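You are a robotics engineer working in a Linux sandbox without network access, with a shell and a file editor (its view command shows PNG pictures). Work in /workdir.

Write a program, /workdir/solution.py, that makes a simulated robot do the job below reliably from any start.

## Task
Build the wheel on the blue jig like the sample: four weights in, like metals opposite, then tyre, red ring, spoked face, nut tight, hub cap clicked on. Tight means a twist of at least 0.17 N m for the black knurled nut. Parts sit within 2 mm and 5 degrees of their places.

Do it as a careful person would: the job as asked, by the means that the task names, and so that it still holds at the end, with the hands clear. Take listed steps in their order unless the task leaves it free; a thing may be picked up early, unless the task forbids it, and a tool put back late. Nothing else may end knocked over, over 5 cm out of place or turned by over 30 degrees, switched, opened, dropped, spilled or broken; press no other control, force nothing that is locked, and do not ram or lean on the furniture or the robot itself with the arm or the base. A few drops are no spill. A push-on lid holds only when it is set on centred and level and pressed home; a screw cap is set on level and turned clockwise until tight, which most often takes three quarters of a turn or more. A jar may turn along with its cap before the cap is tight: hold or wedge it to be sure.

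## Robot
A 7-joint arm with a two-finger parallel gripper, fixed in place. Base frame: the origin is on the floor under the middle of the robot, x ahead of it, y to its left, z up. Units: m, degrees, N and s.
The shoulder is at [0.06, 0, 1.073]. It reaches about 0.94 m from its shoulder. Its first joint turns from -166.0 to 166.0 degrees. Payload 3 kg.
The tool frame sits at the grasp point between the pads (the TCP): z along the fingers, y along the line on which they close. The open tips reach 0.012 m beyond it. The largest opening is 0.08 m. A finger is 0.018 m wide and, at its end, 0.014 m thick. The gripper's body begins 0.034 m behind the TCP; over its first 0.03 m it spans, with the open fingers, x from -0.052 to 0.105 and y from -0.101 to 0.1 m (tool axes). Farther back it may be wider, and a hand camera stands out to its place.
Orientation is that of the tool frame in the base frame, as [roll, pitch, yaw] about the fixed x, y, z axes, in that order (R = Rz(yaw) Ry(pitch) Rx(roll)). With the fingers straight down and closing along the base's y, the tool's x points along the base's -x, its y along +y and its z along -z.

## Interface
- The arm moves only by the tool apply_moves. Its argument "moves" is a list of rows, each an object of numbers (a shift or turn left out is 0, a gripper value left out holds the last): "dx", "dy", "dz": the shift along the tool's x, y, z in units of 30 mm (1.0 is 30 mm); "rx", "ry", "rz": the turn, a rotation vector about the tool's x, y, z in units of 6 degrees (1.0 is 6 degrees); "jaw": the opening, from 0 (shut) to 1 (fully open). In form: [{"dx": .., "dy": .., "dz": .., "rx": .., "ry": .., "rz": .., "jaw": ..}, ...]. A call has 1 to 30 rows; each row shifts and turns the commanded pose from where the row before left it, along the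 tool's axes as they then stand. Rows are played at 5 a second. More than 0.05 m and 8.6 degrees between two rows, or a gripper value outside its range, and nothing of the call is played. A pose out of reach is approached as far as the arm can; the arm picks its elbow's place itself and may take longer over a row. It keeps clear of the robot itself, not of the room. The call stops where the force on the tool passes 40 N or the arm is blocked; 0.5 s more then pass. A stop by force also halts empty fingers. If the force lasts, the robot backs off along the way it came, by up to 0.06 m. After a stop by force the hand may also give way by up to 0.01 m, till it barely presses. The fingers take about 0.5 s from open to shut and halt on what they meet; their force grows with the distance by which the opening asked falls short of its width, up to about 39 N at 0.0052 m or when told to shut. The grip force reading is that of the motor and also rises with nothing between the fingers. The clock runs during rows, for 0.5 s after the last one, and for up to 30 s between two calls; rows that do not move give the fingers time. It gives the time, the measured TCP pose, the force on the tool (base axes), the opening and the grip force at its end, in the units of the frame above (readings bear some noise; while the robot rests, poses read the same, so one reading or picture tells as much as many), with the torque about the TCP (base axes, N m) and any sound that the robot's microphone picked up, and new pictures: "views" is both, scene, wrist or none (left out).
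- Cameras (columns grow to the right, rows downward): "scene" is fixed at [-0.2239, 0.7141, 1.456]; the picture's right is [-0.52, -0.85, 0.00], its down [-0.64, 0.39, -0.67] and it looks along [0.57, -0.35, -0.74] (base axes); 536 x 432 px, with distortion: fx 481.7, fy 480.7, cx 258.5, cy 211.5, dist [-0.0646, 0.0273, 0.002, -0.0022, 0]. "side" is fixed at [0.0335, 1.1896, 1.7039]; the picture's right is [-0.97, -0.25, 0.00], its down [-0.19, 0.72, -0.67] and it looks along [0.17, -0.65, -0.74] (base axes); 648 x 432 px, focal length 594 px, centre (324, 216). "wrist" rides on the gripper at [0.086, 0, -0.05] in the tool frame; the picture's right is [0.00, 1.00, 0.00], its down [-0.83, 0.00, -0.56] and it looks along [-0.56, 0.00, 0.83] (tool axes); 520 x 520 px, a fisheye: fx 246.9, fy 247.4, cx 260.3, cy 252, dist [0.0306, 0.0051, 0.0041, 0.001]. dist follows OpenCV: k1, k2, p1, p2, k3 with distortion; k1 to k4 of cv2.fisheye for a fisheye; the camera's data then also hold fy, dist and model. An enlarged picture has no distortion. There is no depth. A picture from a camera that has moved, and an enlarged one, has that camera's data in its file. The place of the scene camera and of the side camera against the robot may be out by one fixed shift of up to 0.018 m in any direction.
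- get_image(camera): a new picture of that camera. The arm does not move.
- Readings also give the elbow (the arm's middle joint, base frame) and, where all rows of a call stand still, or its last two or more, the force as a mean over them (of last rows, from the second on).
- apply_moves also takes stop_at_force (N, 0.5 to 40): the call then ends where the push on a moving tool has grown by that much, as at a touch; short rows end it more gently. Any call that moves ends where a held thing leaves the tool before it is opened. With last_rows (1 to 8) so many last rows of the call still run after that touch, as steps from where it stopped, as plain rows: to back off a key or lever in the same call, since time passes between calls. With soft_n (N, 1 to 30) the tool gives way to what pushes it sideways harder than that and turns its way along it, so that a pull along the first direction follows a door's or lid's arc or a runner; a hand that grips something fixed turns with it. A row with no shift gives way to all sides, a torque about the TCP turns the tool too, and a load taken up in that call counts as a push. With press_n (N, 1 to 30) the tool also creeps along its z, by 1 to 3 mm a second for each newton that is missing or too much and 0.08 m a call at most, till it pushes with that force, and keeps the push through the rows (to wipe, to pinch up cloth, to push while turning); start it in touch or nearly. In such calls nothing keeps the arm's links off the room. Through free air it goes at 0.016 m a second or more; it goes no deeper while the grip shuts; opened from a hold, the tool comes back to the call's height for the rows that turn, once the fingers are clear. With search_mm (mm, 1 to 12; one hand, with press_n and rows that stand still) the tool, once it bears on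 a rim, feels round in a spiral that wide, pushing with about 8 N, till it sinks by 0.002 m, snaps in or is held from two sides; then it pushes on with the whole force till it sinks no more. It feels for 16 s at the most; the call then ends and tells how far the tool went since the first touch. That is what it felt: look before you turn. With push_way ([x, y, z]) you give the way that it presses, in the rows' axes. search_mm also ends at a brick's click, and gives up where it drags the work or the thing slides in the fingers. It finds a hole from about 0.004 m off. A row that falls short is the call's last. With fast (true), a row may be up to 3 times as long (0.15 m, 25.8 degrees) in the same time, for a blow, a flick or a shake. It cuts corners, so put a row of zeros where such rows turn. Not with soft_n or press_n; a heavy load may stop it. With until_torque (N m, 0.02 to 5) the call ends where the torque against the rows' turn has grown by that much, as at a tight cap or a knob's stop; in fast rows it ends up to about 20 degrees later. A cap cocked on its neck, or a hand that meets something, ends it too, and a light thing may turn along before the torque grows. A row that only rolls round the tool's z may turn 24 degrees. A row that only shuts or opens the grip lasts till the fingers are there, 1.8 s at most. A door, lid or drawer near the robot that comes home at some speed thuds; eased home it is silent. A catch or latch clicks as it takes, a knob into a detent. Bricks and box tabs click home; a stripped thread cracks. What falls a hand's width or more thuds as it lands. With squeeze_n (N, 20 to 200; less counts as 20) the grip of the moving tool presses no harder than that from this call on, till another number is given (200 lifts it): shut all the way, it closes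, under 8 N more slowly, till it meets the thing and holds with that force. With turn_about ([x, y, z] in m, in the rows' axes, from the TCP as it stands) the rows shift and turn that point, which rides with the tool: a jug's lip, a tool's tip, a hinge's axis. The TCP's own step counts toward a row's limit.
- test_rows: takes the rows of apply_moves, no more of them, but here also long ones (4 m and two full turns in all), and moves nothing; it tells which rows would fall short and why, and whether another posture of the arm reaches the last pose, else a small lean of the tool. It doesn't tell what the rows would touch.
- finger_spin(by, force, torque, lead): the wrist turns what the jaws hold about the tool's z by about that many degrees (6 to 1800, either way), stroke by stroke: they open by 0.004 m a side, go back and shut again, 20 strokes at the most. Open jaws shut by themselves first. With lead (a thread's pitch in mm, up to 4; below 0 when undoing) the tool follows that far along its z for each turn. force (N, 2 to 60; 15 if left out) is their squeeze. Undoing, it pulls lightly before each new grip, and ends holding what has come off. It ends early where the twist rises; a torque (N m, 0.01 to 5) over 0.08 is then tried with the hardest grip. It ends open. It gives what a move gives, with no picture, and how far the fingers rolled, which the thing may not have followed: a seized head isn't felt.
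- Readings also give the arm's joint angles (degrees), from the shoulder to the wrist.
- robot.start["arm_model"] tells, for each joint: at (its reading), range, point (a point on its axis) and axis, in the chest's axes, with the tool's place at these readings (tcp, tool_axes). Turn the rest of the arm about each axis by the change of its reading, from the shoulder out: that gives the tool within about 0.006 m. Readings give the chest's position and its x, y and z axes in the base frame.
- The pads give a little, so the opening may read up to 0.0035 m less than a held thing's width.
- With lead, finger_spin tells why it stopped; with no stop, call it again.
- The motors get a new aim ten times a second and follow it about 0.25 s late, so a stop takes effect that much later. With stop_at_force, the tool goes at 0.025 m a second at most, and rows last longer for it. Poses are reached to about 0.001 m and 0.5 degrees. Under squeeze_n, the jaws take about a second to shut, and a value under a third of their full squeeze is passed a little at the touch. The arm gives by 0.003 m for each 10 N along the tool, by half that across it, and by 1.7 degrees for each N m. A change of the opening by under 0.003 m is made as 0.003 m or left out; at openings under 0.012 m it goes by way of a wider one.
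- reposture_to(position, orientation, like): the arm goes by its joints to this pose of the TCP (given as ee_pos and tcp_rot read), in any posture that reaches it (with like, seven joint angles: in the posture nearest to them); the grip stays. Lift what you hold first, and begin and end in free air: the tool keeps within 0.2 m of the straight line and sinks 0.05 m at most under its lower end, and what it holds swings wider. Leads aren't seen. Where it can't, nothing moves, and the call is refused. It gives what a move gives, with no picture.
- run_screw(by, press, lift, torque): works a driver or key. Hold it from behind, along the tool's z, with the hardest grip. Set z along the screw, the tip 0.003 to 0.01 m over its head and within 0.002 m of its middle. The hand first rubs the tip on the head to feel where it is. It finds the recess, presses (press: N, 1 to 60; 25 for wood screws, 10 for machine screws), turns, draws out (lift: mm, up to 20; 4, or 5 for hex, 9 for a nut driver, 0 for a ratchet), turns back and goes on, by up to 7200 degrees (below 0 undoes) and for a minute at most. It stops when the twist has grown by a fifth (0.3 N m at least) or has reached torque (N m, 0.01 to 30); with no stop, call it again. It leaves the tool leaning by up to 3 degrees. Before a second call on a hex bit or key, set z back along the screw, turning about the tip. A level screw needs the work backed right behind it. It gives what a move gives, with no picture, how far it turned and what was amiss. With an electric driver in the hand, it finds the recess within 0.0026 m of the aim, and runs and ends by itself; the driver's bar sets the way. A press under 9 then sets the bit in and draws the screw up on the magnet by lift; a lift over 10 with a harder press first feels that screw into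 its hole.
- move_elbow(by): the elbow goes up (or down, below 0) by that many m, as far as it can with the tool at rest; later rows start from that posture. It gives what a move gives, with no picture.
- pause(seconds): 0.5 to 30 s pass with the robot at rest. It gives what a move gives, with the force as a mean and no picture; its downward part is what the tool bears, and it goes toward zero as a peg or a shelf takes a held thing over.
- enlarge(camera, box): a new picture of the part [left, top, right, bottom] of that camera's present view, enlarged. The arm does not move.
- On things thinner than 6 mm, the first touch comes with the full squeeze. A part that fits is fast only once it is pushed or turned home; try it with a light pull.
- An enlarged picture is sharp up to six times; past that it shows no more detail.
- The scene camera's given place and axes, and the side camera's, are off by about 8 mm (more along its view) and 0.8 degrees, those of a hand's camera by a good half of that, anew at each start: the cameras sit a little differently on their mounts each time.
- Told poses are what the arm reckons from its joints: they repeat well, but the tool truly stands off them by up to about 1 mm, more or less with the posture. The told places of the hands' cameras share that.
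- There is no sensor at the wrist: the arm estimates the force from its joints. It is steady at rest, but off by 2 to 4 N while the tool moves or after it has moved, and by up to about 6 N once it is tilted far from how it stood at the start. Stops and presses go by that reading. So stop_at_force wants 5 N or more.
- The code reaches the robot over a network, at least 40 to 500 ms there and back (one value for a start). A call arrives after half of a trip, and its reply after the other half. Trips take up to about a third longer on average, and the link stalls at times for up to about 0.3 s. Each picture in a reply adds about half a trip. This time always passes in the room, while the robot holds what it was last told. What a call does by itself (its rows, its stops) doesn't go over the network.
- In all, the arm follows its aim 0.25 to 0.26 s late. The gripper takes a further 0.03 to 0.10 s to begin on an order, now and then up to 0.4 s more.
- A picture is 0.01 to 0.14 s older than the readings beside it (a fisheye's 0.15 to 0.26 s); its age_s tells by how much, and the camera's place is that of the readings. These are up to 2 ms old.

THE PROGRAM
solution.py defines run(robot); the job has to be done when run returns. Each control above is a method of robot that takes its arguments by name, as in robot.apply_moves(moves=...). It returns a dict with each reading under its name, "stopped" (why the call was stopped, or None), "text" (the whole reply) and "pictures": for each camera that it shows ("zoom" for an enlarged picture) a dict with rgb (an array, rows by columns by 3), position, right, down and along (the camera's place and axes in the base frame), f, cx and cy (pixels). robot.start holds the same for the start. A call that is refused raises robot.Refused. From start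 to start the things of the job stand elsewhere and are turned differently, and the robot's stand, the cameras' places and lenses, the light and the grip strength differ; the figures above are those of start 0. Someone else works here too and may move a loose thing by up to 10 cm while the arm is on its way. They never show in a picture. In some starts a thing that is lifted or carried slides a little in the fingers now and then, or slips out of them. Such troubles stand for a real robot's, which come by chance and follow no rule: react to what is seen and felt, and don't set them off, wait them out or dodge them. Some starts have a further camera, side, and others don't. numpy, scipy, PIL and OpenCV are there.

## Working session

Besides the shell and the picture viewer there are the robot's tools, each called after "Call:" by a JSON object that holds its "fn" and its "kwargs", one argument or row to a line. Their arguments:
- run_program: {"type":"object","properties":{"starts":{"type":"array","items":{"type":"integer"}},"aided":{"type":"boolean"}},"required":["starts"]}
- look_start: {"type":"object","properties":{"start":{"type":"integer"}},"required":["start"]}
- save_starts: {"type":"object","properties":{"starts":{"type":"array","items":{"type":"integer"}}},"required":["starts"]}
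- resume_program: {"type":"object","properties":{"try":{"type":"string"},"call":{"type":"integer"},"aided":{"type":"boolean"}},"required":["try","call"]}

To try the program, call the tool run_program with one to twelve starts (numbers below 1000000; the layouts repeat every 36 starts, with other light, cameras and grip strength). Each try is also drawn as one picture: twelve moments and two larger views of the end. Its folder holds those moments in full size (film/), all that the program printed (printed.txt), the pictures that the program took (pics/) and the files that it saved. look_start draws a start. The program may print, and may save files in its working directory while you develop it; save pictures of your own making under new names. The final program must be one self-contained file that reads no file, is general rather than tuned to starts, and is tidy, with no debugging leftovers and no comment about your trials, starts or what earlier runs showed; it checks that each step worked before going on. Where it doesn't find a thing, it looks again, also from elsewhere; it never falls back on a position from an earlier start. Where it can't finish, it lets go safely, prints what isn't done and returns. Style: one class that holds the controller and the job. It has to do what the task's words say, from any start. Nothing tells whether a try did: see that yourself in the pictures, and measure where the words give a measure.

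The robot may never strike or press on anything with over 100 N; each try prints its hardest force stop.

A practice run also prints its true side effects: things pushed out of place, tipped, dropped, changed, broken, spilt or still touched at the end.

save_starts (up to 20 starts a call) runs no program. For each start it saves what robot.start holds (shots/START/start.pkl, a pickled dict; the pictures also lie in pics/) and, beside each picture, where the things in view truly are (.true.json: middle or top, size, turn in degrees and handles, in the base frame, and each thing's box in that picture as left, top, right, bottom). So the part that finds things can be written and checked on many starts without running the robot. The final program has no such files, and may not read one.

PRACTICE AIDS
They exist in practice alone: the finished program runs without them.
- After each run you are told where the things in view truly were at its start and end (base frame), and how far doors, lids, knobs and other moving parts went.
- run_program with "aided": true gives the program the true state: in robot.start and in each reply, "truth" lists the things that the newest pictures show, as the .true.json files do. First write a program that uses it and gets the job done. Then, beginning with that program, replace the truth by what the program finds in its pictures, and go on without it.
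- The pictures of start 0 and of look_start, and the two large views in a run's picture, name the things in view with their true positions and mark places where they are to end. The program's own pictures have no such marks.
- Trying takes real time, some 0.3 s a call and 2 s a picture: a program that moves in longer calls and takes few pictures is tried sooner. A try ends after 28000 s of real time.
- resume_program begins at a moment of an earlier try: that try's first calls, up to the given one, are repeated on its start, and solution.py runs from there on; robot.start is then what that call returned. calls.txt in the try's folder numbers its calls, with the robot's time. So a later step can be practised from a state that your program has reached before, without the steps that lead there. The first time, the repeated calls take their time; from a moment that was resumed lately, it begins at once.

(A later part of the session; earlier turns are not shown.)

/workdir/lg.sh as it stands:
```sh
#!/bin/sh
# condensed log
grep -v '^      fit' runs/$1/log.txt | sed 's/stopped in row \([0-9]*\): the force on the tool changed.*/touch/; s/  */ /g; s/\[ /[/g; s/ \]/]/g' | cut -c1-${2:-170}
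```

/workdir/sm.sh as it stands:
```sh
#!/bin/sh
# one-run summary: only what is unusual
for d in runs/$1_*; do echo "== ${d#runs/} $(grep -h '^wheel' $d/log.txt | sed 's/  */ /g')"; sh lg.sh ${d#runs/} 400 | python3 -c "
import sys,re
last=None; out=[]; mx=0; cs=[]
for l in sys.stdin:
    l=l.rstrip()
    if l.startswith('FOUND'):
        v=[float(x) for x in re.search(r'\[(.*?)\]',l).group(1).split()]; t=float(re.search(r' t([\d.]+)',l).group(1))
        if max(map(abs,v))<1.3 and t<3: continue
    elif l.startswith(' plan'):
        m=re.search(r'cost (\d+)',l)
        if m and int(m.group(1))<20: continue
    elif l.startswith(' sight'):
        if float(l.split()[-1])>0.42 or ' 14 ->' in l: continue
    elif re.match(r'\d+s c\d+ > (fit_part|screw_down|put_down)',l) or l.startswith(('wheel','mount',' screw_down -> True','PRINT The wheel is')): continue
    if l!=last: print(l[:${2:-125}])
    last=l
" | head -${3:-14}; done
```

```bash
cd /workdir; sh sm.sh 030 125 9 | grep -v "snap\|^stroke"; sh lg.sh 030_start121 110 | head -24; grep -n "fit [0-9]* q" runs/030_start121/log.txt | sed -n '1,8p;20,34p' | cut -c1-100 | sed 's/  */ /g'
```

```text
== 030_start121 wheel [293.8 583.4 766. ] 0.629 -45
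 sight brass 8 -> [107.4 749.5 750.] t0 0
PRINT Trying again: the brass weight is no longer where it was
107s c80 > search
FOUND brass [-198.1 177.3 -31.] t0.0 f26 TRUE [-186.8 166.6 -3.] t0 err [0. -0.6 0.]
 sight brass 8 -> [107.6 749.6 750.] t0 0
PRINT Trying again: the brass weight is no longer where it was
119s c90 > search
FOUND brass [-197.7 177.1 -31.] t0.0 f30 TRUE [-186.8 166.6 -3.] t0 err [0.4 -0.7 0.]
 sight brass 8 -> [107.3 749.6 750.] t0 0
== 030_start132 wheel [395. 670.5 765.8] 0.75 0
 plan cap -> None
107s c75 > set_aside cap
 GRIP moved True [-2. 0.3 -1.3] 0.9 f29
 is_in True [-1.7 0.1 -1.1] 1.0
 GRIP moved True [1.7 0.4 0.6] 1.0 f49
 c243 {} at [395.7 669.9 843.2] F [-0.5, 0.1, 2.4] T [0.15, 0.22, 0.1] w 0.0241 23.8 touch
twists -1 4 -2 2 4 19 -1 18 9 9 22 11 3 3 n 14
== 030_start139 wheel [396.2 719.5 765.6] 0.794 0
 plan nut -> None
105s c74 > set_aside nut
 plan nut -> cost 29 w 24 held 2.9 lean -30>-30 roll 0 sw 162>279 tilt 0>0
 GRIP moved True [3. 1.1 0.6] 0.6 f50
FOUND face [0.6 -0.9 1.4] t0.3 f67 TRUE [-0.8 -0.5 50.7] t0 err [1.4 -0.4 0.9]
twists -3 -1 1 4 1 5 9 13 15 17 8 18 26 7 n 14
== 030_start141 wheel [544.7 620.9 766.3] 0.788 0
 plan nut -> None
118s c74 > set_aside nut
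 plan nut -> cost 24 w 24 held 5.7 lean 36>36 roll -7 sw 356>295 tilt 7>0
 c85 {} at [158.4 563.1 770.8] F [-2.0, 0.8, 2.5] T [-0.05, -0.02, 0.14] w 0.0234 25.1 touch
 is_in True [-1.8 -0.6 -1.3] 1.4
 GRIP moved True [4.5 -0.4 1.] 1.2 f50
twists -1 8 6 -2 -1 -3 -9 19 10 9 4 17 15 11 n 14
== 030_start149 wheel [394.4 770.1 766.1] 0.84 0
 is_in True [-0.5 -0.1 2.5] 7.3
 is_in True [0.2 -0.8 1.6] 7.2
twists 2 -2 15 14 10 15 9 7 13 5 19 1 7 14 16 n 31
== 030_start150 wheel [393.6 671.3 765.9] 0.75 0
 GRIP moved True [-1.4 1.8 0.2] 1.1 f26
200s c140 > set_aside steel
 plan steel -> cost 62 w 12 held 17.7 lean 0>0 roll 0 sw 198>297 tilt 90>90
 c149 {} at [202.3 656.9 763.6] F [-1.4, 0.4, 0.3] T [-0.01, -0.18, -0.14] w 0.0106 23.9 touch
221s c151 > search
FOUND steel [-203.8 -0.7 -24.9] t90.0 f46 TRUE [-190.2 -14.1 -9.9] t90 err [-1.3 0.7 0.]
230s c158 > set_aside steel
 plan steel -> cost 43 w 12 held 9.1 lean 50>-32 roll 0 sw 297>264 tilt 90>8
 c167 {} at [-3.8 574.4 767.9] F [0.5, 0.7, -0.4] T [0.07, -0.24, 0.28] w 0.0108 24.3 touch
 sight tyre 14 -> [163.5 625.7 750.] t0 0.773
 sight tyre 14 -> [163.2 626.5 750.] t0 0.8004
 sight ring 14 -> [30. 788.6 750.] t0 0.7496
 sight ring 14 -> [29.7 788.5 750.] t0 0.7941
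 sight face 14 -> [148.9 785.2 750.] t0 0.778
 sight face 14 -> [149. 785.5 750.] t0 0.6999
 sight nut 14 -> [106.1 542.7 752.6] t0 0.5506
 sight nut 14 -> [106.1 543.1 750.] t0 0.4439
 sight cap 14 -> [395.9 562.7 750.] t0 0.8241
 sight cap 14 -> [396.1 563. 750.] t0 0.8393
 sight brass 14 -> [107.1 749.5 750.] t0 0.7884
 sight brass 14 -> [107.1 749.5 750.] t0 0.8482
 sight brass 14 -> [15.6 624.6 750.] t0 0.7778
 sight brass 14 -> [15.6 624.9 750.] t0 0.8035
 sight steel 14 -> [56.5 648.5 750.] t0 0.8124
 sight steel 14 -> [56.3 648.9 750.] t0 0.8464
 sight steel 14 -> [-3.9 661.8 750.] t0 0.8133
 sight steel 14 -> [-4. 662.1 750.] t0 0.8546
wheel [293.8 583.4 766.] 0.629 -45
 plan tyre -> cost 8 w 25 held 9.4 lean 17>17 roll 0 sw 299>299 tilt 0>0
 plan cap -> cost 6 w 20 held 4.5 lean 0>0 roll 0 sw 256>301 tilt 0>0
102s c76 > fit_part brass
 plan brass -> cost 1 w 12 held 10.1 lean 0>0 roll 0 sw 303>248 tilt 0>0
 sight brass 8 -> [107.4 749.5 750.] t0 0
1: fit 0 q=0.88 n=583 d [-0.8 -9.6 3. ] [-0.3 0.1 45.2]
2: fit 1 q=0.79 n=726 d [1.5 0.8 3.5] [-0.2 0.2 0.1]
3: fit 2 q=0.80 n=744 d [-8.3 4.4 3.8] [0.1 0.2 0.1]
4: fit 3 q=0.79 n=744 d [4.3 8.5 4. ] [ 0.2 -0.1 -0. ]
5: fit 4 q=0.78 n=754 d [0.2 0.7 3.8] [ 0.2 -0.2 -0. ]
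6: fit 5 q=0.77 n=254 d [ 0.4 -1.1 1.9] [-0.1 0.1 -0. ]
8: fit 6 q=0.80 n=251 d [ 0.1 -0.4 1. ] [-0.2 0.1 -0. ]
10: fit 7 q=0.75 n=454 d [ 0.7 -0.8 -0.1] [0.2 0.1 0. ]
34: fit 19 q=0.81 n=108 d [ 0.9 -1. 0. ] [-0.1 0. -0. ]
36: fit 20 q=0.85 n=108 d [ 0.7 -0.5 0. ] [-0.1 0.1 -0. ]
38: fit 21 q=0.81 n=109 d [ 0.5 -0.1 0.1] [-0.1 0.1 0. ]
40: fit 22 q=0.85 n=108 d [ 0.4 0. -0.3] [-0.1 0.1 0. ]
47: fit 23 q=0.90 n=156 d [0.4 0.1 0.1] [0.1 0. 0. ]
48: fit 24 q=0.01 n=116 d [-0. 0.4 -0.4] [-1.3 -0. 0. ]
53: fit 25 q=0.78 n=108 d [0.8 0.4 0.1] [-0.1 -0. 0. ]
55: fit 26 q=0.86 n=106 d [0.8 0.4 0. ] [-0. 0.1 0. ]
59: fit 27 q=0.91 n=157 d [0.6 0.2 0.1] [0. 0. 0.]
60: fit 28 q=0.15 n=158 d [-0.1 1.3 -0.7] [ 2.1 -0. -0. ]
65: fit 29 q=0.79 n=108 d [-0.1 0.9 0.4] [-0.1 -0. 0. ]
67: fit 30 q=0.86 n=106 d [ 0.1 0.8 -0.2] [-0. 0.1 0. ]
71: fit 31 q=0.92 n=157 d [0.1 0.4 0.3] [0. 0. 0.]
72: fit 32 q=0.08 n=135 d [-0. 0.1 -0.9] [-0.3 -0. 0. ]
77: fit 33 q=0.79 n=108 d [-0.1 0.5 -0.8] [-0.1 0.1 0. ]
```

```bash
cd /workdir && cat mk.sh && wc -l src/* && cat src/e_job*
```

```text
#!/bin/sh
case "$1" in run) z="src/z_run.py";; "") z="src/z_dev.py";; *) z="src/z_dev.py src/z_$1.py";; esac
cat src/a_geo.py src/b_vis.py src/c_map.py src/d_plan.py src/e_job.py $z > solution.py
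python3 -m pyflakes solution.py 2>/dev/null; python3 -c "import ast;ast.parse(open('solution.py').read())"
   238 src/a_geo.py
   238 src/b_vis.py
   164 src/c_map.py
    91 src/d1.py
    10 src/d2.py
   121 src/d_plan.py
    51 src/dev.py
   694 src/e_job.py
   111 src/geo.py
    18 src/x_exp.py
   122 src/z_dev.py
    29 src/z_drop.py
    89 src/z_exp.py
    27 src/z_flip.py
    14 src/z_reach.py
     4 src/z_run.py
    48 src/z_slip.py
  2069 total


class WheelBuilder:
    """Drives the robot through the job. A step that goes wrong raises RuntimeError."""

    def __init__(self, robot):
        self.robot, self.reading = robot, robot.start
        self.lens = robot.start["pictures"]["wrist"]
        self.camera_on_tool = compose(inverse(self.tool), Pose(*view_of(self.lens)[1:]))
        self.mount = np.zeros(6)
        self.wheel = self.bench = self.aim = self.last_seen = None
        self.stack = [(BARREL, HERE)]
        self.parts = [SimpleNamespace(key=key, kind=KINDS[key], seat=upright(np.r_[x, y, KINDS[key].seat] * MM),
                                      pose=None, seen_at=None, handled=False, done=False)
                      for key, x, y in ORDER]
        self.bumps, self.misses = [], []
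        self.holding = self.grip = self.held_width = None

    # ------------------------------------------------------------ moving

    @property
    def tool(self):
        axes = Rotation.from_euler("xyz", self.reading["tcp_rot"], degrees=True).as_matrix()
        return Pose(np.array(self.reading["ee_pos"]), axes)

    @property
    def held_pose(self):
        return compose(self.tool, inverse(self.grip))

    def rows_through(self, poses, pace):
        rows, last = [], self.tool
        for pose in poses:
            shift, twist = pose.at - last.at, turn_between(last.axes, pose.axes)
            count = max(1, int(np.ceil(max(np.linalg.norm(shift) / 0.046, np.linalg.norm(twist) / 8.2) / pace)))
            for i in range(count):
                step = np.r_[shift @ last.axes @ turn(twist * i / count) / 0.03, twist / 6] / count
                rows.append(dict(zip(("dx", "dy", "dz", "rx", "ry", "rz"), step.tolist())))
            last = pose
        return rows

    def play(self, poses, pace=1.0, rest=0, jaw=None, **options):
        """Moves the tool through some poses; tells whether the move ran to its end."""
        rows = self.rows_through(poses, pace) + [{} for _ in range(rest)]
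        if jaw is not None:
            rows[0]["jaw"] = float(np.clip(jaw / 0.08, 0, 1))
        if pace > 1:
            options["fast"] = True
        for first in range(0, len(rows), 30):
            self.reading = self.robot.apply_moves(moves=rows[first:first + 30], **options)
            if self.holding and self.reading["grip_width"] < self.held_width - 4 * MM:
                lost, self.holding = self.holding, None
                lost.seen_at = self.tool.at
                raise RuntimeError(f"the {lost.kind.name} slipped out of the fingers")
            if self.reading["stopped"]:
                return False
        return True

    def set_jaw(self, opening):
        self.play([], rest=1, jaw=opening)

    def rise(self, by):
        self.play([lifted(self.tool, by)])

    def feel_to(self, goal, force=7.0, rest=0):
        """Moves slowly to a pose and stops at a touch; tells how far over it the tool ended."""
        self.play([goal], rest=rest, stop_at_force=force)
        return self.tool.at[2] - goal.at[2]

    def built(self):
        """The (shape, pose) of the barrel and of what is on it so far."""
        return [(shape, compose(self.wheel, place)) for shape, place in self.stack] if self.wheel else []

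    def posts(self, but=None, more=()):
        """All known things as upright cylinders: x, y, radius and top."""
        things = self.built() + list(more)
        things += [(part.kind.shape, part.pose) for part in self.parts if part.pose and part is not but]
        posts = [post for thing in things for post in posts_of(*thing)]
        return np.array(posts + [(0, 0, 2, BENCH)])

    def room_at(self, places, but=None):
        """How far some places on the bench are from all things and from its edge."""
        posts = self.posts(but)[:-1]
        room = (np.linalg.norm(places[:, None, :2] - posts[:, :2], axis=-1) - posts[:, 2]).min(1)
        return np.minimum(room, map_values(self.bench, self.bench.elbow_room, places))

    def lift_needed(self, tool):
        """How far the tool has to rise for the hand and its load to pass over everything near."""
        points = np.r_[finger_points(self.reading["grip_width"])[::5], BODY]
        if self.holding:
            shape, place = self.holding.kind.shape, inverse(self.grip)
            rim = shape.radius * heading(np.arange(0, 360, 20))
            points = np.r_[points, place.at + np.r_[rim, rim + shape.height * UP] @ place.axes.T]
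        points, posts = tool.at + points @ tool.axes.T, self.posts()
        near = np.linalg.norm(points[:, None, :2] - posts[:, :2], axis=-1) < posts[:, 2] + 25 * MM
        tops = (near * posts[:, 3]).max(1)
        if self.bench:
            tops = np.maximum(tops, BENCH + map_values(self.bench, self.bench.skyline, points))
        # Any loose part may have been moved under the way since it was seen.
        return float((np.maximum(tops, BENCH + TYRE.height - 2 * MM) - points[:, 2]).max() + 10 * MM)

    def over(self, tool):
        """The pose from which the tool can feel its way down to a pose near the bench."""
        return backed(tool, max(self.lift_needed(tool), 45 * MM))

    def route(self, goal, pace, bulge):
        """Poses along an arc round the robot, bent aside by a share of its length, to above the goal."""
        ends = []
        for pose in (self.tool, goal):
            _, lean = yaw_and_lean(pose.axes)
            ends.append(np.array([bearing(pose.at), apart(pose.at, SHOULDER), pose.at[2], swing(pose), lean]))
        change = np.abs(ends[1] - ends[0])
        length = max(apart(self.tool.at, goal.at) / 0.04, (change[0] + np.hypot(*change[3:])) / 8)
        count, aside = int(length / pace) + 1, bulge * np.cross(UP, goal.at - self.tool.at)
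        poses = [self.tool]
        for share in np.arange(1, count) / count:
            angle, radius, z, swung, lean = ends[0] + share * (ends[1] - ends[0])
            place = polar(angle, radius, max(z, 0.8)) + 4 * share * (1 - share) * aside
            poses.append(within_reach(Pose(place, hand_axes(angle + swung, lean))))
        poses.append(goal)
        floors = np.array([pose.at[2] + self.lift_needed(pose) for pose in poses])
        floors = np.max([floors, np.r_[floors[1:], 0], np.r_[0, floors[:-1]]], 0)
        return [Pose(np.r_[pose.at[:2], max(pose.at[2], floor)], pose.axes) for pose, floor in zip(poses, floors)]

    def carrying_route(self, goal):
        """The route that keeps a held part over the bare bench the most."""
        choices = []
        for bulge in (0, -0.15, 0.15, -0.3, 0.3):
            poses = self.route(goal, 1.0, bulge)
            room = self.room_at(compose(stacked(poses), inverse(self.grip)).at) - self.holding.kind.shape.radius
            choices.append((ramp(room, 0.04, -0.01).sum() + 3 * abs(bulge), poses))
        return min(choices, key=lambda choice: choice[0])[1]

    def travel(self, goal, rest=2, **options):
        """Goes to a pose over the top of all things, and comes straight down on it."""
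        pace, poses = (1.0, self.carrying_route(goal)) if self.holding else (2.0, self.route(goal, 2.0, 0))
        if poses[0].at[2] > self.tool.at[2] + 3 * MM:
            self.play(poses[:1])
        lower = poses[-1].at[2] > goal.at[2] + 3 * MM
        arrived = self.play(poses[1:], pace, **({} if lower else dict(options, rest=rest)))
        if arrived and lower:
            arrived = self.play([goal], rest=rest, **options)
        if not arrived or np.linalg.norm(self.tool.at - goal.at) > 10 * MM:
            self.bumps.append(goal)
            raise RuntimeError("the arm didn't get where it was sent")

    # ------------------------------------------------------------ looking

    def zoom(self, place, radius):
        """An enlarged wrist picture of all within a radius of a place."""
        camera = nudged(compose(self.tool, self.camera_on_tool), self.mount)
        half = np.clip(self.lens["f"] * radius / np.linalg.norm(place - camera.at), 35, 150)
        centre = np.clip(project(View(self.lens, *camera), place), half, len(self.lens["rgb"]) - 1 - half)
        box = [int(v) for v in np.r_[centre - half, centre + half]]
        return view_of(self.robot.enlarge(camera="wrist", box=box)["pictures"]["zoom"], self.mount)

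    def screen(self, things=()):
        """A test for points that lie in the fingers or in some (shape, pose) things."""
        tool, opening = self.tool, self.reading["grip_width"]
        return lambda points: np.any([is_finger(tool, opening, points)]
                                     + [is_inside(*thing, points) for thing in things], 0)

    def hover_over(self, place, aside=0.04, away=0.1, swung=360, lean=None, **options):
        """Brings a place into the wrist camera's view, `away` beyond the fingers."""
        if lean is None:
            lean = np.clip(150 * (apart(place, SHOULDER) - 0.6), 0, 35)
        axes = hand_axes(bearing(place) + swung, lean)
        goal = within_reach(Pose(place - axes @ np.array([aside, 0, away]), axes))
        self.travel(within_reach(Pose(goal.at + max(self.lift_needed(goal), 0) * UP, axes)), **options)

    def sweep(self, bearings):
        """Wide wrist pictures of the bench from high up, along some bearings from the robot."""
        pictures, radii = [], [0.47, 0.63, 0.79]
        for angle in bearings:
            for radius in radii:
                self.travel(Pose(polar(angle, radius, 0.99), hand_axes(angle, 15)), jaw=0.08, views="wrist")
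                pictures.append(self.reading["pictures"]["wrist"])
            radii.reverse()
        return pictures

    def views(self, pictures):
        return [view_of(picture, self.mount) for picture in pictures]

    def find_wheel(self):
        """Finds the barrel on its jig and measures the camera's mount on it; returns the pictures taken."""
        place, clear = bluest_spot(self.views(self.robot.start["pictures"].values()))
        ahead = bearing(place if clear > 0.03 else self.tool.at)
        pictures = []
        for offsets in ((30, 15, 0, -15, -30), (-45, -60, -75), (45, 60, 75)):
            pictures += self.sweep([ahead + offset for offset in offsets if abs(ahead + offset) < 150])
            place, clear = bluest_spot(self.views(pictures))
            if clear > 0.3 and self.calibrate(np.r_[place[:2], FOOT]):
                return pictures
        raise RuntimeError("the barrel on the blue jig wasn't found")

    def calibrate(self, foot):
        self.wheel, spins, reach, sightings = upright(foot), range(0, 90, 10), 30, []
        for swung, lean, aside, away in ((360, 35, 0, 0.085), (360, 10, 0, 0.075), (270, 0, 0, 0.075),
                                         (180, 0, 0, 0.075), (180, 0, -0.06, 0.16)):
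            self.hover_over(foot + 34 * MM * UP, aside, away, swung, lean, rest=3)
            view = self.zoom(foot + 34 * MM * UP, 0.05)
            guesses = [upright(foot + z * MM * UP, spin) for spin in spins for z in (0, -6, 6)]
            pose, quality = fit_pose(view, self.stack, guesses, (20, 20, 10, 2, 2, 10), reach, self.screen())
            if quality > 0.5:
                sightings.append((view, pose))
                foot, spins, reach = np.r_[pose.at[:2], FOOT], [azimuth(pose.axes[:, 0])], 15
        if len(sightings) < 4:
            return False
        self.mount, wheel, _ = fit_mount(sightings)
        self.wheel = upright(wheel.at, (azimuth(wheel.axes[:, 0]) + 60) % 90 - 60)
        return True

    def sight(self, part, place, reach):
        """The pose of a loose part near a place on the bench, and how well it fits the picture."""
        shape = part.kind.shape
        view = self.zoom(place + shape.height / 2 * UP, max(shape.radius, 13 * MM) + (reach + 6) * MM)
        pose, quality = fit_loose(view, part.key, place, reach, self.screen())
        return settled(view, shape, pose), quality

    def look_twice(self, aim, place, radius):
        """Wide views of a point from the side and from above, and close looks at a place near it."""
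        views, looks = [], []
        for swung, lean, aside in ((270, 0, -0.02), (360, 30, 0.01)):
            self.hover_over(aim, aside, 0.08, swung, lean, jaw=0.08, views="wrist")
            views.append(view_of(self.reading["pictures"]["wrist"], self.mount))
            looks.append((self.zoom(place, radius), self.screen(self.built())))
        return views, looks

    def fallen_pose(self, shape, aim, spot):
        return fit_fallen(self.look_twice(aim, spot, max(shape.radius, 0.013) + 0.02)[1], shape, spot)

    def examine(self, part, place):
        """Looks for a part at a place, from high up first; one that was handled near there may have tumbled."""
        shape = part.kind.shape
        for aside, away, lean in ((-0.02, 0.23, 15), (0.04, 0.1, None)):
            self.hover_over(place + shape.height * UP, aside, away, lean=lean)
            pose, quality = self.sight(part, place, 14)
            if quality < 0.25:
                break
        if part.handled and apart(place, part.seen_at) < 0.2 and (quality < SEEN_WELL or part.key in ("nut", "cap")):
            spot = place + max(shape.height / 2, 10 * MM) * UP
            fallen = self.fallen_pose(shape, spot, spot)
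            if fallen:
                return steadied(shape, fallen), 0.5
        return pose, quality

    def claim(self, part, spots):
        """Takes a close look at the likeliest spots, and gives the part the pose that fits best."""
        shape, near = part.kind.shape, self.wheel.at if part.seen_at is None else part.seen_at
        taken = [(middle(other.kind.shape, other.pose), other.kind.shape.radius + 4 * MM)
                 for other in self.parts if other.pose] + [(self.wheel.at, 0.03)]

        def is_free(place):
            return all(apart(place, at) > radius for at, radius in taken)

        spots = sorted(spots, key=lambda spot: apart(spot[1], near) - spot[0])
        best, found = SEEN_WELL, None
        for place in [place for score, place in spots if score > 0.2 and is_free(place)][:4]:
            pose, quality = self.examine(part, place)
            quality -= 0.1 * sum(apart(miss, middle(shape, pose)) < 0.012 for miss in self.misses)
            if quality > best and is_free(middle(shape, pose)):
                best, found = quality, pose
            if best > (0.6 if shape is WEIGHT else 0.44):
< truncated lines 286-422 >
... > 0.83:
            postures += [nudged(HERE, (0, 0, 2.5, *7 * heading(way))) for way in range(0, 360, 45)]
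        return all_round(self.on_wheel(part, part.kind.release), 3, postures)

    # ------------------------------------------------------------ handling

    def approach(self, part, goals):
        """Brings the open hand over a part for a grip that suits one of some goals; returns that plan, or None."""
        shape = part.kind.shape
        for _ in range(4):
            plan = self.plan(part, goals)
            if not plan:
                return None
            self.travel(self.over(compose(plan.start, plan.grip.pose)), jaw=(plan.grip.width + 9) * MM)
            place = resting_place(shape, part.pose)
            if tilt(part.pose) > 1 or place[2] > BENCH + 7 * MM:
                return plan
            part.pose, quality = self.sight(part, place, 8)
            if quality < SEEN_WELL:
                break
            shift = resting_place(shape, part.pose) - place
            if np.linalg.norm(shift) < 4 * MM and tilt(part.pose) < 1:
                plan.start = Pose(plan.start.at + shift, plan.start.axes)
                return plan
        part.pose = None
        raise RuntimeError(f"the {part.kind.name} is no longer where it was")

    def take(self, part, goals):
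        """Picks a part up with a grip that suits one of some goals; tells whether there is such a grip."""
        plan = self.approach(part, goals)
        if not plan:
            return False
        grip, grasp, part.handled = plan.grip, compose(plan.start, plan.grip.pose), True
        if self.feel_to(grasp) > 1.5 * MM and self.feel_to(grasp, 10) > np.clip(grip.held - 3, 2, 4) * MM:
            self.bumps.append(self.tool)
            part.pose, part.seen_at = None, grasp.at
            raise RuntimeError(f"the hand met something beside the {part.kind.name}")
        self.set_jaw(0)
        part.pose, part.seen_at, self.held_width = None, grasp.at, self.reading["grip_width"]
        if not -3.5 < self.held_width / MM - grip.width < 1.5:
            self.misses.append(middle(part.kind.shape, plan.start))
            self.set_jaw((grip.width + 9) * MM)
            raise RuntimeError(f"the fingers didn't close on the {part.kind.name}")
        # Shutting has centred the part between the fingers.
        in_hand = compose(inverse(self.tool), plan.start)
        in_hand.at[1] = inverse(grip.pose).at[1]
        self.holding, self.grip = part, inverse(in_hand)
        return True

    def check_grip(self):
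        """Measures how the held part has slid and swivelled in the fingers; tells whether it is in them."""
        kind, pose, best = self.holding.kind, self.held_pose, (None, 0.0)
        view = self.zoom(middle(kind.shape, pose), max(kind.shape.radius, 13 * MM) + 13 * MM)
        group, is_screen = [(kind.shape, HERE)], self.screen(self.built())
        if len(visible_edges(view, group, pose, is_screen)[0]) < 2 * FEW_EDGES:
            return True
        hinge = Pose(pose.at + pose.axes[:, 2] * (kind.tip + kind.top) / 2 * MM, self.tool.axes)
        for swivels in (range(-12, 13, 6), range(-70, 71, 10)):
            guesses = [lifted(compose(nudged(hinge, (0, 0, 0, 0, swivel, 0)), compose(inverse(hinge), pose)), slid * MM)
                       for slid in (0, -4, -8) for swivel in sorted(swivels, key=abs)]
            found = fit_pose(view, group, guesses, (3, 0.7, 2, 1.5, 5, 0), 7, is_screen)
            if found[1] > best[1] + 0.05:
                best = found
            if best[1] > 0.5:
                break
        if best[1] > 0.33:
            self.grip = compose(inverse(best[0]), self.tool)
        return best[1] > 0.25

    def check_wheel(self):
        """Measures the wheel's place anew, past the held part: the barrel has some play on the jig."""
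        view = self.zoom(self.wheel.at + 40 * MM * UP, 0.042)
        held = [(self.holding.kind.shape, self.held_pose)]
        guesses = [nudged(self.wheel, (0, 0, 0, 0, 0, spin)) for spin in (0, -5, 5)]
        pose, quality = fit_pose(view, self.stack, guesses, (1, 1, 0.4, 0.1, 0.1, 4), 3, self.screen(held))
        if quality > 0.45:
            self.wheel = upright(pose.at, azimuth(pose.axes[:, 0]))

    def let_go(self, by=4):
        self.holding = None
        self.set_jaw(self.reading["grip_width"] + by * MM)

    def put_down(self, goals):
        """Sets the held part on the bench in one of some poses."""
        part = self.holding
        for _ in range(2):
            goal, _ = self.best_pose(goals, self.grip, finger_points(self.held_width, 9 * MM), self.posts())
            self.travel(self.over(compose(goal, self.grip)))
            self.check_grip()
        self.feel_to(lifted(compose(goal, self.grip), -1 * MM), force=5)
        self.let_go(8)
        part.seen_at = resting_place(part.kind.shape, goal)
        part.pose = upright(part.seen_at) if tilt(goal) < 45 else None
        self.rise(40 * MM)

    def set_aside(self, part):
        """Moves a part to a roomy place, turning it as far toward upright as the arm can."""
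        goals = self.bench_goals(part, part.pose.at)
        if not self.take(part, goals):
            raise RuntimeError(f"the hand can't get at the {part.kind.name}")
        self.put_down(goals)

    def make_room(self, part):
        """Moves a part away in good time if the growing wheel would keep the hand from it."""
        self.find(part)
        earlier = [(other.kind.shape, compose(self.wheel, other.seat))
                   for other in takewhile(lambda other: other is not part, self.parts)]
        if apart(part.pose.at, self.wheel.at) < 0.16 and not self.plan(part, self.wheel_goals(part), earlier):
            self.set_aside(part)

    def fetch(self, part):
        """Picks a part up so that it can be put on the wheel, moving it elsewhere first if need be."""
        for _ in range(6):
            self.find(part)
            if tilt(part.pose) < STEEPEST and self.take(part, self.wheel_goals(part)):
                return
            self.set_aside(part)
        raise RuntimeError(f"no grip takes the {part.kind.name} to the wheel")

    # ------------------------------------------------------------ building

    def line_up(self, part):
        """Brings the held part just over its place; returns the tool's pose for letting it go."""
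        kind, tool = part.kind, None
        over = (max(kind.entry, 66 * (kind.shape is TYRE)) + 12 - kind.release) * MM
        fingers = finger_points(self.held_width, 5 * MM)
        for _ in range(5):
            goal, cost = self.best_pose(self.wheel_goals(part), self.grip, fingers, self.posts(), tool and tool.axes)
            if cost > 2.6 * BLOCKED:
                break
            before, tool = tool, compose(goal, self.grip)
            if before and np.linalg.norm(turn_between(before.axes, tool.axes)) < 4 and apart(before.at, tool.at) < 4 * MM:
                return tool
            self.travel(lifted(tool, over))
            if not self.check_grip():
                break
            self.check_wheel()
        raise RuntimeError(f"the {kind.name} sits badly in the fingers")

    def is_in(self, part):
        """Whether the held part has gone far enough into its place to be let go."""
        self.check_grip()
        miss = (self.held_pose.at - self.on_wheel(part, part.kind.release)) / MM
        return miss[2] < 2.5 + 2.5 * (part.kind.shape is WEIGHT) and np.hypot(*miss[:2]) < 4 and tilt(self.held_pose) < 10

    def insert(self, part):
        """Lowers the held part into its place, feeling for the way in where it catches."""
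        kind = part.kind
        for _ in range(3):
            tool = self.line_up(part)
            self.play([lifted(tool, (kind.entry + 7 - kind.release) * MM)])
            self.feel_to(lifted(tool, (kind.entry + 2 - kind.release) * MM))
            caught = self.feel_to(tool) > 1.5 * MM
            if self.is_in(part):
                return
            if caught:
                self.play([], rest=10, press_n=8, search_mm=3, push_way=(-UP @ self.tool.axes).tolist())
                if self.is_in(part):
                    return
        raise RuntimeError(f"the {kind.name} didn't go into its place")

    def press(self, part, opening, force):
        """Presses a part home with both finger tips, `opening` mm apart."""
        place, choices = self.on_wheel(part, part.kind.seat + 4) + part.kind.shape.height * UP, []
        for lean in (0, 10, 17, 24, 30, 36):
            grip = Pose(-lowest_edge(lean), hand_axes(0, lean))
            pose, cost = self.best_pose(all_round(place), grip, finger_points(opening * MM), self.posts(part))
            choices.append((cost + (lean / 12) ** 2, compose(pose, grip)))
        tool = min(choices, key=lambda choice: choice[0])[1]
        self.travel(lifted(tool, 22 * MM), rest=0, jaw=opening * MM)
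        self.feel_to(lifted(tool, -(5 + 0.4 * force) * MM), force)
        self.rise(30 * MM)

    def longest_stroke(self, nut):
        """Tool poses for the longest clockwise stroke round the seated nut that the arm can make."""
        seats, strokes = all_round(self.on_wheel(nut, nut.kind.seat), STROKE_STEP), []
        for grip in standing_grips(nut.kind, shallow=False):
            tools = compose(seats, grip.pose)
            free = self.costs(tools, finger_points(NUT_OPENING), self.posts(nut)) < BLOCKED
            for is_free, run in groupby(np.argsort(-swing(tools)), key=free.item):
                stroke = [pick(tools, index) for index in run][:36]
                if is_free and len(stroke) > 5:
                    strokes.append((np.log(len(stroke)) - grip.cost / 12, stroke))
        if not strokes:
            raise RuntimeError("the hand can't turn the nut")
        return max(strokes, key=lambda entry: entry[0])[1]

    def twist(self, poses, pace):
        """Grips the nut, turns it through some poses and lets go; tells the twist that it took at the end."""
        if not self.play([self.tool, *poses], pace, jaw=0):
            raise RuntimeError("the hand was stopped while it turned the nut")
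        if self.reading["grip_width"] < 20 * MM:
            raise RuntimeError("the nut isn't between the fingers")
        gripping = self.reading["torque"][2]
        self.set_jaw(NUT_OPENING)
        return gripping - self.reading["torque"][2]

    def screw_down(self, nut):
        """Turns the nut down the stud, stroke by stroke; tells whether it was felt to be tight."""
        stroke, proud = self.longest_stroke(nut), self.miss(nut)[2]
        drops = THREAD_PITCH * STROKE_STEP / 360 * np.arange(len(stroke))
        # A hand that points straight down only rolls, and may do so fast.
        stride = 3 if abs(yaw_and_lean(stroke[0].axes)[1]) < 1 else 1
        self.travel(lifted(stroke[0], max(proud, 0) * MM), jaw=NUT_OPENING)
        nut.pose = None
        while proud > -3.5 * THREAD_PITCH:
            poses = [lifted(tool, max(proud - drop, 0) * MM) for tool, drop in zip(stroke, drops)]
            # The knurl makes the twist come and go, so it is felt at several angles.
            twists = [self.twist([pose], 1) for pose in poses[1:5]] if proud < -0.4 * THREAD_PITCH else []
            self.twist(poses[:len(twists):-stride][::-1], stride)
            proud -= drops[-1]
            if twists and max(twists) >= TIGHT and np.mean(twists) >= TIGHT / 2:
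                return True
            self.play([lifted(tool, max(proud, 0) * MM) for tool in stroke[:-1:stride][::-1]], stride)
        return False

    def miss(self, part):
        """How far a part is from its seat, in mm."""
        return (part.pose.at - compose(self.wheel, part.seat).at) / MM

    def is_seated(self, part):
        return np.abs(self.miss(part)).max() < 1.8 and tilt(part.pose) < (8 if is_small(part.kind.shape) else 4)

    def is_started(self, part):
        """Whether a part sits over its seat so that pressing or turning will bring it home."""
        return (part.key in ("tyre", "nut", "cap") and np.hypot(*self.miss(part)[:2]) < 3
                and tilt(part.pose) < (15 if is_small(part.kind.shape) else 5))

    def fit_part(self, part):
        """Puts a part on the wheel, or goes on with one that is there already, and checks how it sits."""
        kind = part.kind
        self.find(part)
        if not self.is_seated(part) and not self.is_started(part):
            self.fetch(part)
            self.insert(part)
            if part.key == "cap":
                self.feel_to(lifted(self.tool, -14 * MM), 25)
            self.let_go()
            part.pose = upright(self.on_wheel(part, kind.release))
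            self.rise(30 * MM)
        elif part.key == "tyre":
            self.press(part, 62, 20)
        elif part.key == "cap":
            self.press(part, 0, 28)
        part.seen_at = self.wheel.at
        holds = part.key != "nut" or self.screw_down(part)
        part.pose = None
        views = self.find(part)
        if not self.is_seated(part):
            raise RuntimeError(f"the {kind.name} doesn't sit in its place")
        self.stack.append((kind.shape, part.seat))
        part.pose, part.done, self.last_seen = compose(self.wheel, part.seat), holds, views
        if not holds:
            print(f"The nut is down, but its twist wasn't felt to reach {TIGHT} N m.")

    def free_hand(self):
        """Leaves the hand empty and over all things."""
        if self.holding:
            self.put_down(self.bench_goals(self.holding, self.tool.at))
        elif self.reading["grip_force"] > 5:
            self.let_go()
        self.rise(max(self.lift_needed(self.tool), 5 * MM))

    def straighten(self):
        """Brings the arm into a plain posture over the bench."""
        angle = bearing(self.tool.at)
        self.travel(Pose(polar(angle, 0.62, 0.95), hand_axes(angle + 270)))

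    def persist(self, step, *what, tries=6):
        """Tries a step until it works."""
        for attempt in range(1, tries + 1):
            try:
                self.free_hand()
                if attempt > 1:
                    self.straighten()
                return step(*what)
            except (RuntimeError, self.robot.Refused) as trouble:
                if attempt == tries:
                    raise
                print(f"Trying again: {trouble}")

    def build(self):
        try:
            self.persist(self.survey, tries=3)
            for part in self.parts:
                self.persist(self.make_room, part)
            for part in self.parts:
                self.persist(self.fit_part, part)
        except (RuntimeError, self.robot.Refused) as trouble:
            print(f"Giving up: {trouble}")
        try:
            self.persist(self.rise, 50 * MM)
        except (RuntimeError, self.robot.Refused) as trouble:
            print(f"The hand may not be clear: {trouble}")
        left = [part.kind.name for part in self.parts if not part.done]
        print("Not done: " + ", ".join(left) if left else "The wheel is built.")
```

```bash
cd /workdir && sed -n 284,425p src/e_job.py
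```

```text
                return
        for offsets in ((-22, -7, 8, 23, 38), (53, 68, -37, -52)):
            pictures += self.sweep([bearing(self.wheel.at) + offset for offset in offsets])
            if self.claim_all(pictures):
                return

    def pose_on_wheel(self, part):
        """Where a part is on the wheel, if it is there: over its seat, or where the wheel's look has changed."""
        shape, seat = part.kind.shape, compose(self.wheel, part.seat)
        views, looks = self.look_twice(self.aim, seat.at + shape.height * UP, max(shape.radius, 0.025) + 0.008)
        pose = fit_twice(looks, shape, [lifted(seat, z * MM) for z in (0, 4, 9, 14)], 4)
        if pose and pose.at[2] > seat.at[2] - 3 * MM:
            return pose, views
        spot, clear = changed_spot(self.last_seen, views, self.wheel.at, max(shape.radius, 0.01))
        return (self.fallen_pose(shape, self.aim, spot) if clear > 0.15 else None), views

    def find(self, part):
        """Makes sure of a part's pose; returns the views of the wheel, if it was looked for there."""
        views = None
        if not part.pose and part.seen_at is not None and apart(part.seen_at, self.wheel.at) < 0.1:
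            part.pose, views = self.pose_on_wheel(part)
        if not part.pose:
            self.search(part.seen_at)
        if not part.pose:
            part.seen_at = self.wheel.at
            raise RuntimeError(f"the {part.kind.name} wasn't found")
        return views

    def survey(self):
        pictures = self.find_wheel()
        if not self.claim_all(pictures):
            self.search()
        known = [(resting_place(part.kind.shape, part.pose), part.kind.shape.radius + 12 * MM)
                 for part in self.parts if part.pose]
        self.bench = bench_map(self.views(pictures), known + [(self.wheel.at, 0.06)])
        self.aim = self.wheel.at + 55 * MM * UP
        self.last_seen, _ = self.look_twice(self.aim, self.aim, 0.03)

    # ------------------------------------------------------------ planning

    def costs(self, tools, fingers, posts):
        """How awkward each tool pose is: endless if out of reach, over BLOCKED if the hand would touch something."""
        costs, reached = np.full(len(tools.at), np.inf), can_reach(tools)
        if not reached.any():
            return costs
        tools = pick(tools, reached)
        tips, body = (tools.at[:, None] + points @ tools.axes.transpose(0, 2, 1) for points in (fingers, BODY))
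        gap = np.minimum(clearance(tips, posts[:-1]), clearance(body, posts) - 2 * MM)
        lack = np.max([0.4 * MM - gap, BENCH + 0.5 * MM - tips[..., 2].min(1), MM - spare_reach(tools) / 2.5], 0)
        tips = tips[:, ::3]
        room = np.where(tips[..., 2] < BENCH + 16 * MM, map_values(self.bench, self.bench.room, tips), 1).min(1)
        tips_sunk, body_sunk, rims_sunk = (
            (BENCH + map_values(self.bench, layer, points) - points[..., 2]).max(1) for layer, points in
            ((self.bench.heights, tips), (self.bench.heights, body), (self.bench.rims, body)))
        bumped = sum((apart(tools.at, bump.at) < 0.02) * (tools.at[:, 2] < bump.at[2] + MM)
                     * (ramp((tools.axes * bump.axes).sum((1, 2)), 2.9, 3)
                        + ramp(np.abs(tools.axes[..., 1] @ bump.axes[:, 1]), 0.5, 1)) for bump in self.bumps)
        costs[reached] = (8 * ramp(gap, 6 * MM, 0) ** 2 + 12 * ramp(room, 16 * MM, 6 * MM) + 15 * bumped
                          + 12 * ramp(tips_sunk, -3 * MM, 3 * MM) + 4 * ramp(body_sunk, -3 * MM, 20 * MM)
                          + 20 * ramp(rims_sunk, 0, 12 * MM) + 200 * tools.axes[:, 2, 1] ** 2
                          + 4 * ramp(spare_reach(tools), 15 * MM, 0) ** 2 + ((swing(tools) - 300) / 250) ** 2
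                          + BLOCKED * (lack > 0) * (1 + lack / MM))
        return costs

    def best_pose(self, poses, grip, fingers, posts, like=None):
        """Of a part's possible poses, the one where a grip suits the arm best, and its cost.

        A part that isn't upright costs extra, and so does a hand that is turned away from the axes `like`.
        """
        tools, quarters = compose(poses, grip), tilt(poses) / 90
        costs = self.costs(tools, fingers, posts) + 28 * quarters.round() + 70 * np.abs(quarters - quarters.round())
        if like is not None:
            costs += 20 * np.linalg.norm(tools.axes - like, axis=(1, 2))
        return pick(poses, costs.argmin()), costs.min()

    def plan(self, part, goals, more=()):
        """The best grip that takes a part from where it is to one of some goal poses, or None."""
        shape, pose, postures = part.kind.shape, part.pose, [HERE]
        grips = standing_grips(part.kind, is_small(shape)) if tilt(pose) < STEEPEST else []
        if is_small(shape) and tilt(pose) > 25:
            grips += fallen_grips(part.kind)
        if is_small(shape) and tilt(pose) < 1:
            postures += [nudged(HERE, (0, 0, 2.5, rolled, 0, 0)) for rolled in (-7, 7)]
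        elif shape is WEIGHT:
            postures.append(resting(WEIGHT, 180))
        starts = compose(pose, all_round(np.zeros(3), 6, postures))
        posts, best = self.posts(part, more), SimpleNamespace(cost=BLOCKED)
        for grip in sorted(grips, key=lambda grip: grip.cost):
            if grip.cost < best.cost:
                start, taking = self.best_pose(starts, grip.pose, finger_points(grip.width * MM, 9 * MM), posts)
                if grip.cost + taking < best.cost:
                    goal, leaving = self.best_pose(goals, grip.pose, finger_points(grip.width * MM, 4 * MM), posts)
                    if grip.cost + taking + leaving < best.cost:
                        best = SimpleNamespace(cost=grip.cost + taking + leaving, grip=grip, start=start, goal=goal)
        return best if best.cost < BLOCKED else None

    def bench_goals(self, part, near):
        """The poses in which a part may be let go at a few roomy places, in easy reach and clear of the wheel."""
        shape, grid = part.kind.shape, self.bench.grid[::4, ::4].reshape(-1, 3)
        merit = (np.minimum(self.room_at(grid, part), 0.09) - 0.1 * apart(grid, near) - 0.1 * apart(grid, self.wheel.at)
                 - (np.abs(apart(grid, self.wheel.at) - 0.3) > 0.13) - (np.abs(apart(grid, SHOULDER) - 0.63) > 0.14))
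        spots = []
        while len(spots) < 4:
            spots.append(grid[merit.argmax()])
            merit[apart(grid, spots[-1]) < 0.06] -= 1
        tippings = (0, -8, 8, 82, 90, 98, 180) if is_small(shape) else (0,)
        return all_round(spots, 15, [resting(shape, tipped) for tipped in tippings])

    def on_wheel(self, part, height):
        """The place on the wheel for a part's underside, `height` mm over the barrel's foot."""
        return compose(self.wheel, upright(np.r_[part.seat.at[:2], height * MM])).at

    def wheel_goals(self, part):
        """The poses in which a part may be let go on the wheel; at arm's length a weight may go in tipped."""
        postures = [HERE]
        if part.kind.shape is WEIGHT and apart(self.wheel.at, SHOULDER) > 0.83:
            postures += [nudged(HERE, (0, 0, 2.5, *7 * heading(way))) for way in range(0, 360, 45)]
        return all_round(self.on_wheel(part, part.kind.release), 3, postures)

    # ------------------------------------------------------------ handling

    def approach(self, part, goals):
        """Brings the open hand over a part for a grip that suits one of some goals; returns that plan, or None."""
        shape = part.kind.shape
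        for _ in range(4):
            plan = self.plan(part, goals)
            if not plan:
                return None
            self.travel(self.over(compose(plan.start, plan.grip.pose)), jaw=(plan.grip.width + 9) * MM)
            place = resting_place(shape, part.pose)
            if tilt(part.pose) > 1 or place[2] > BENCH + 7 * MM:
                return plan
            part.pose, quality = self.sight(part, place, 8)
            if quality < SEEN_WELL:
                break
            shift = resting_place(shape, part.pose) - place
            if np.linalg.norm(shift) < 4 * MM and tilt(part.pose) < 1:
                plan.start = Pose(plan.start.at + shift, plan.start.axes)
                return plan
        part.pose = None
        raise RuntimeError(f"the {part.kind.name} is no longer where it was")
```

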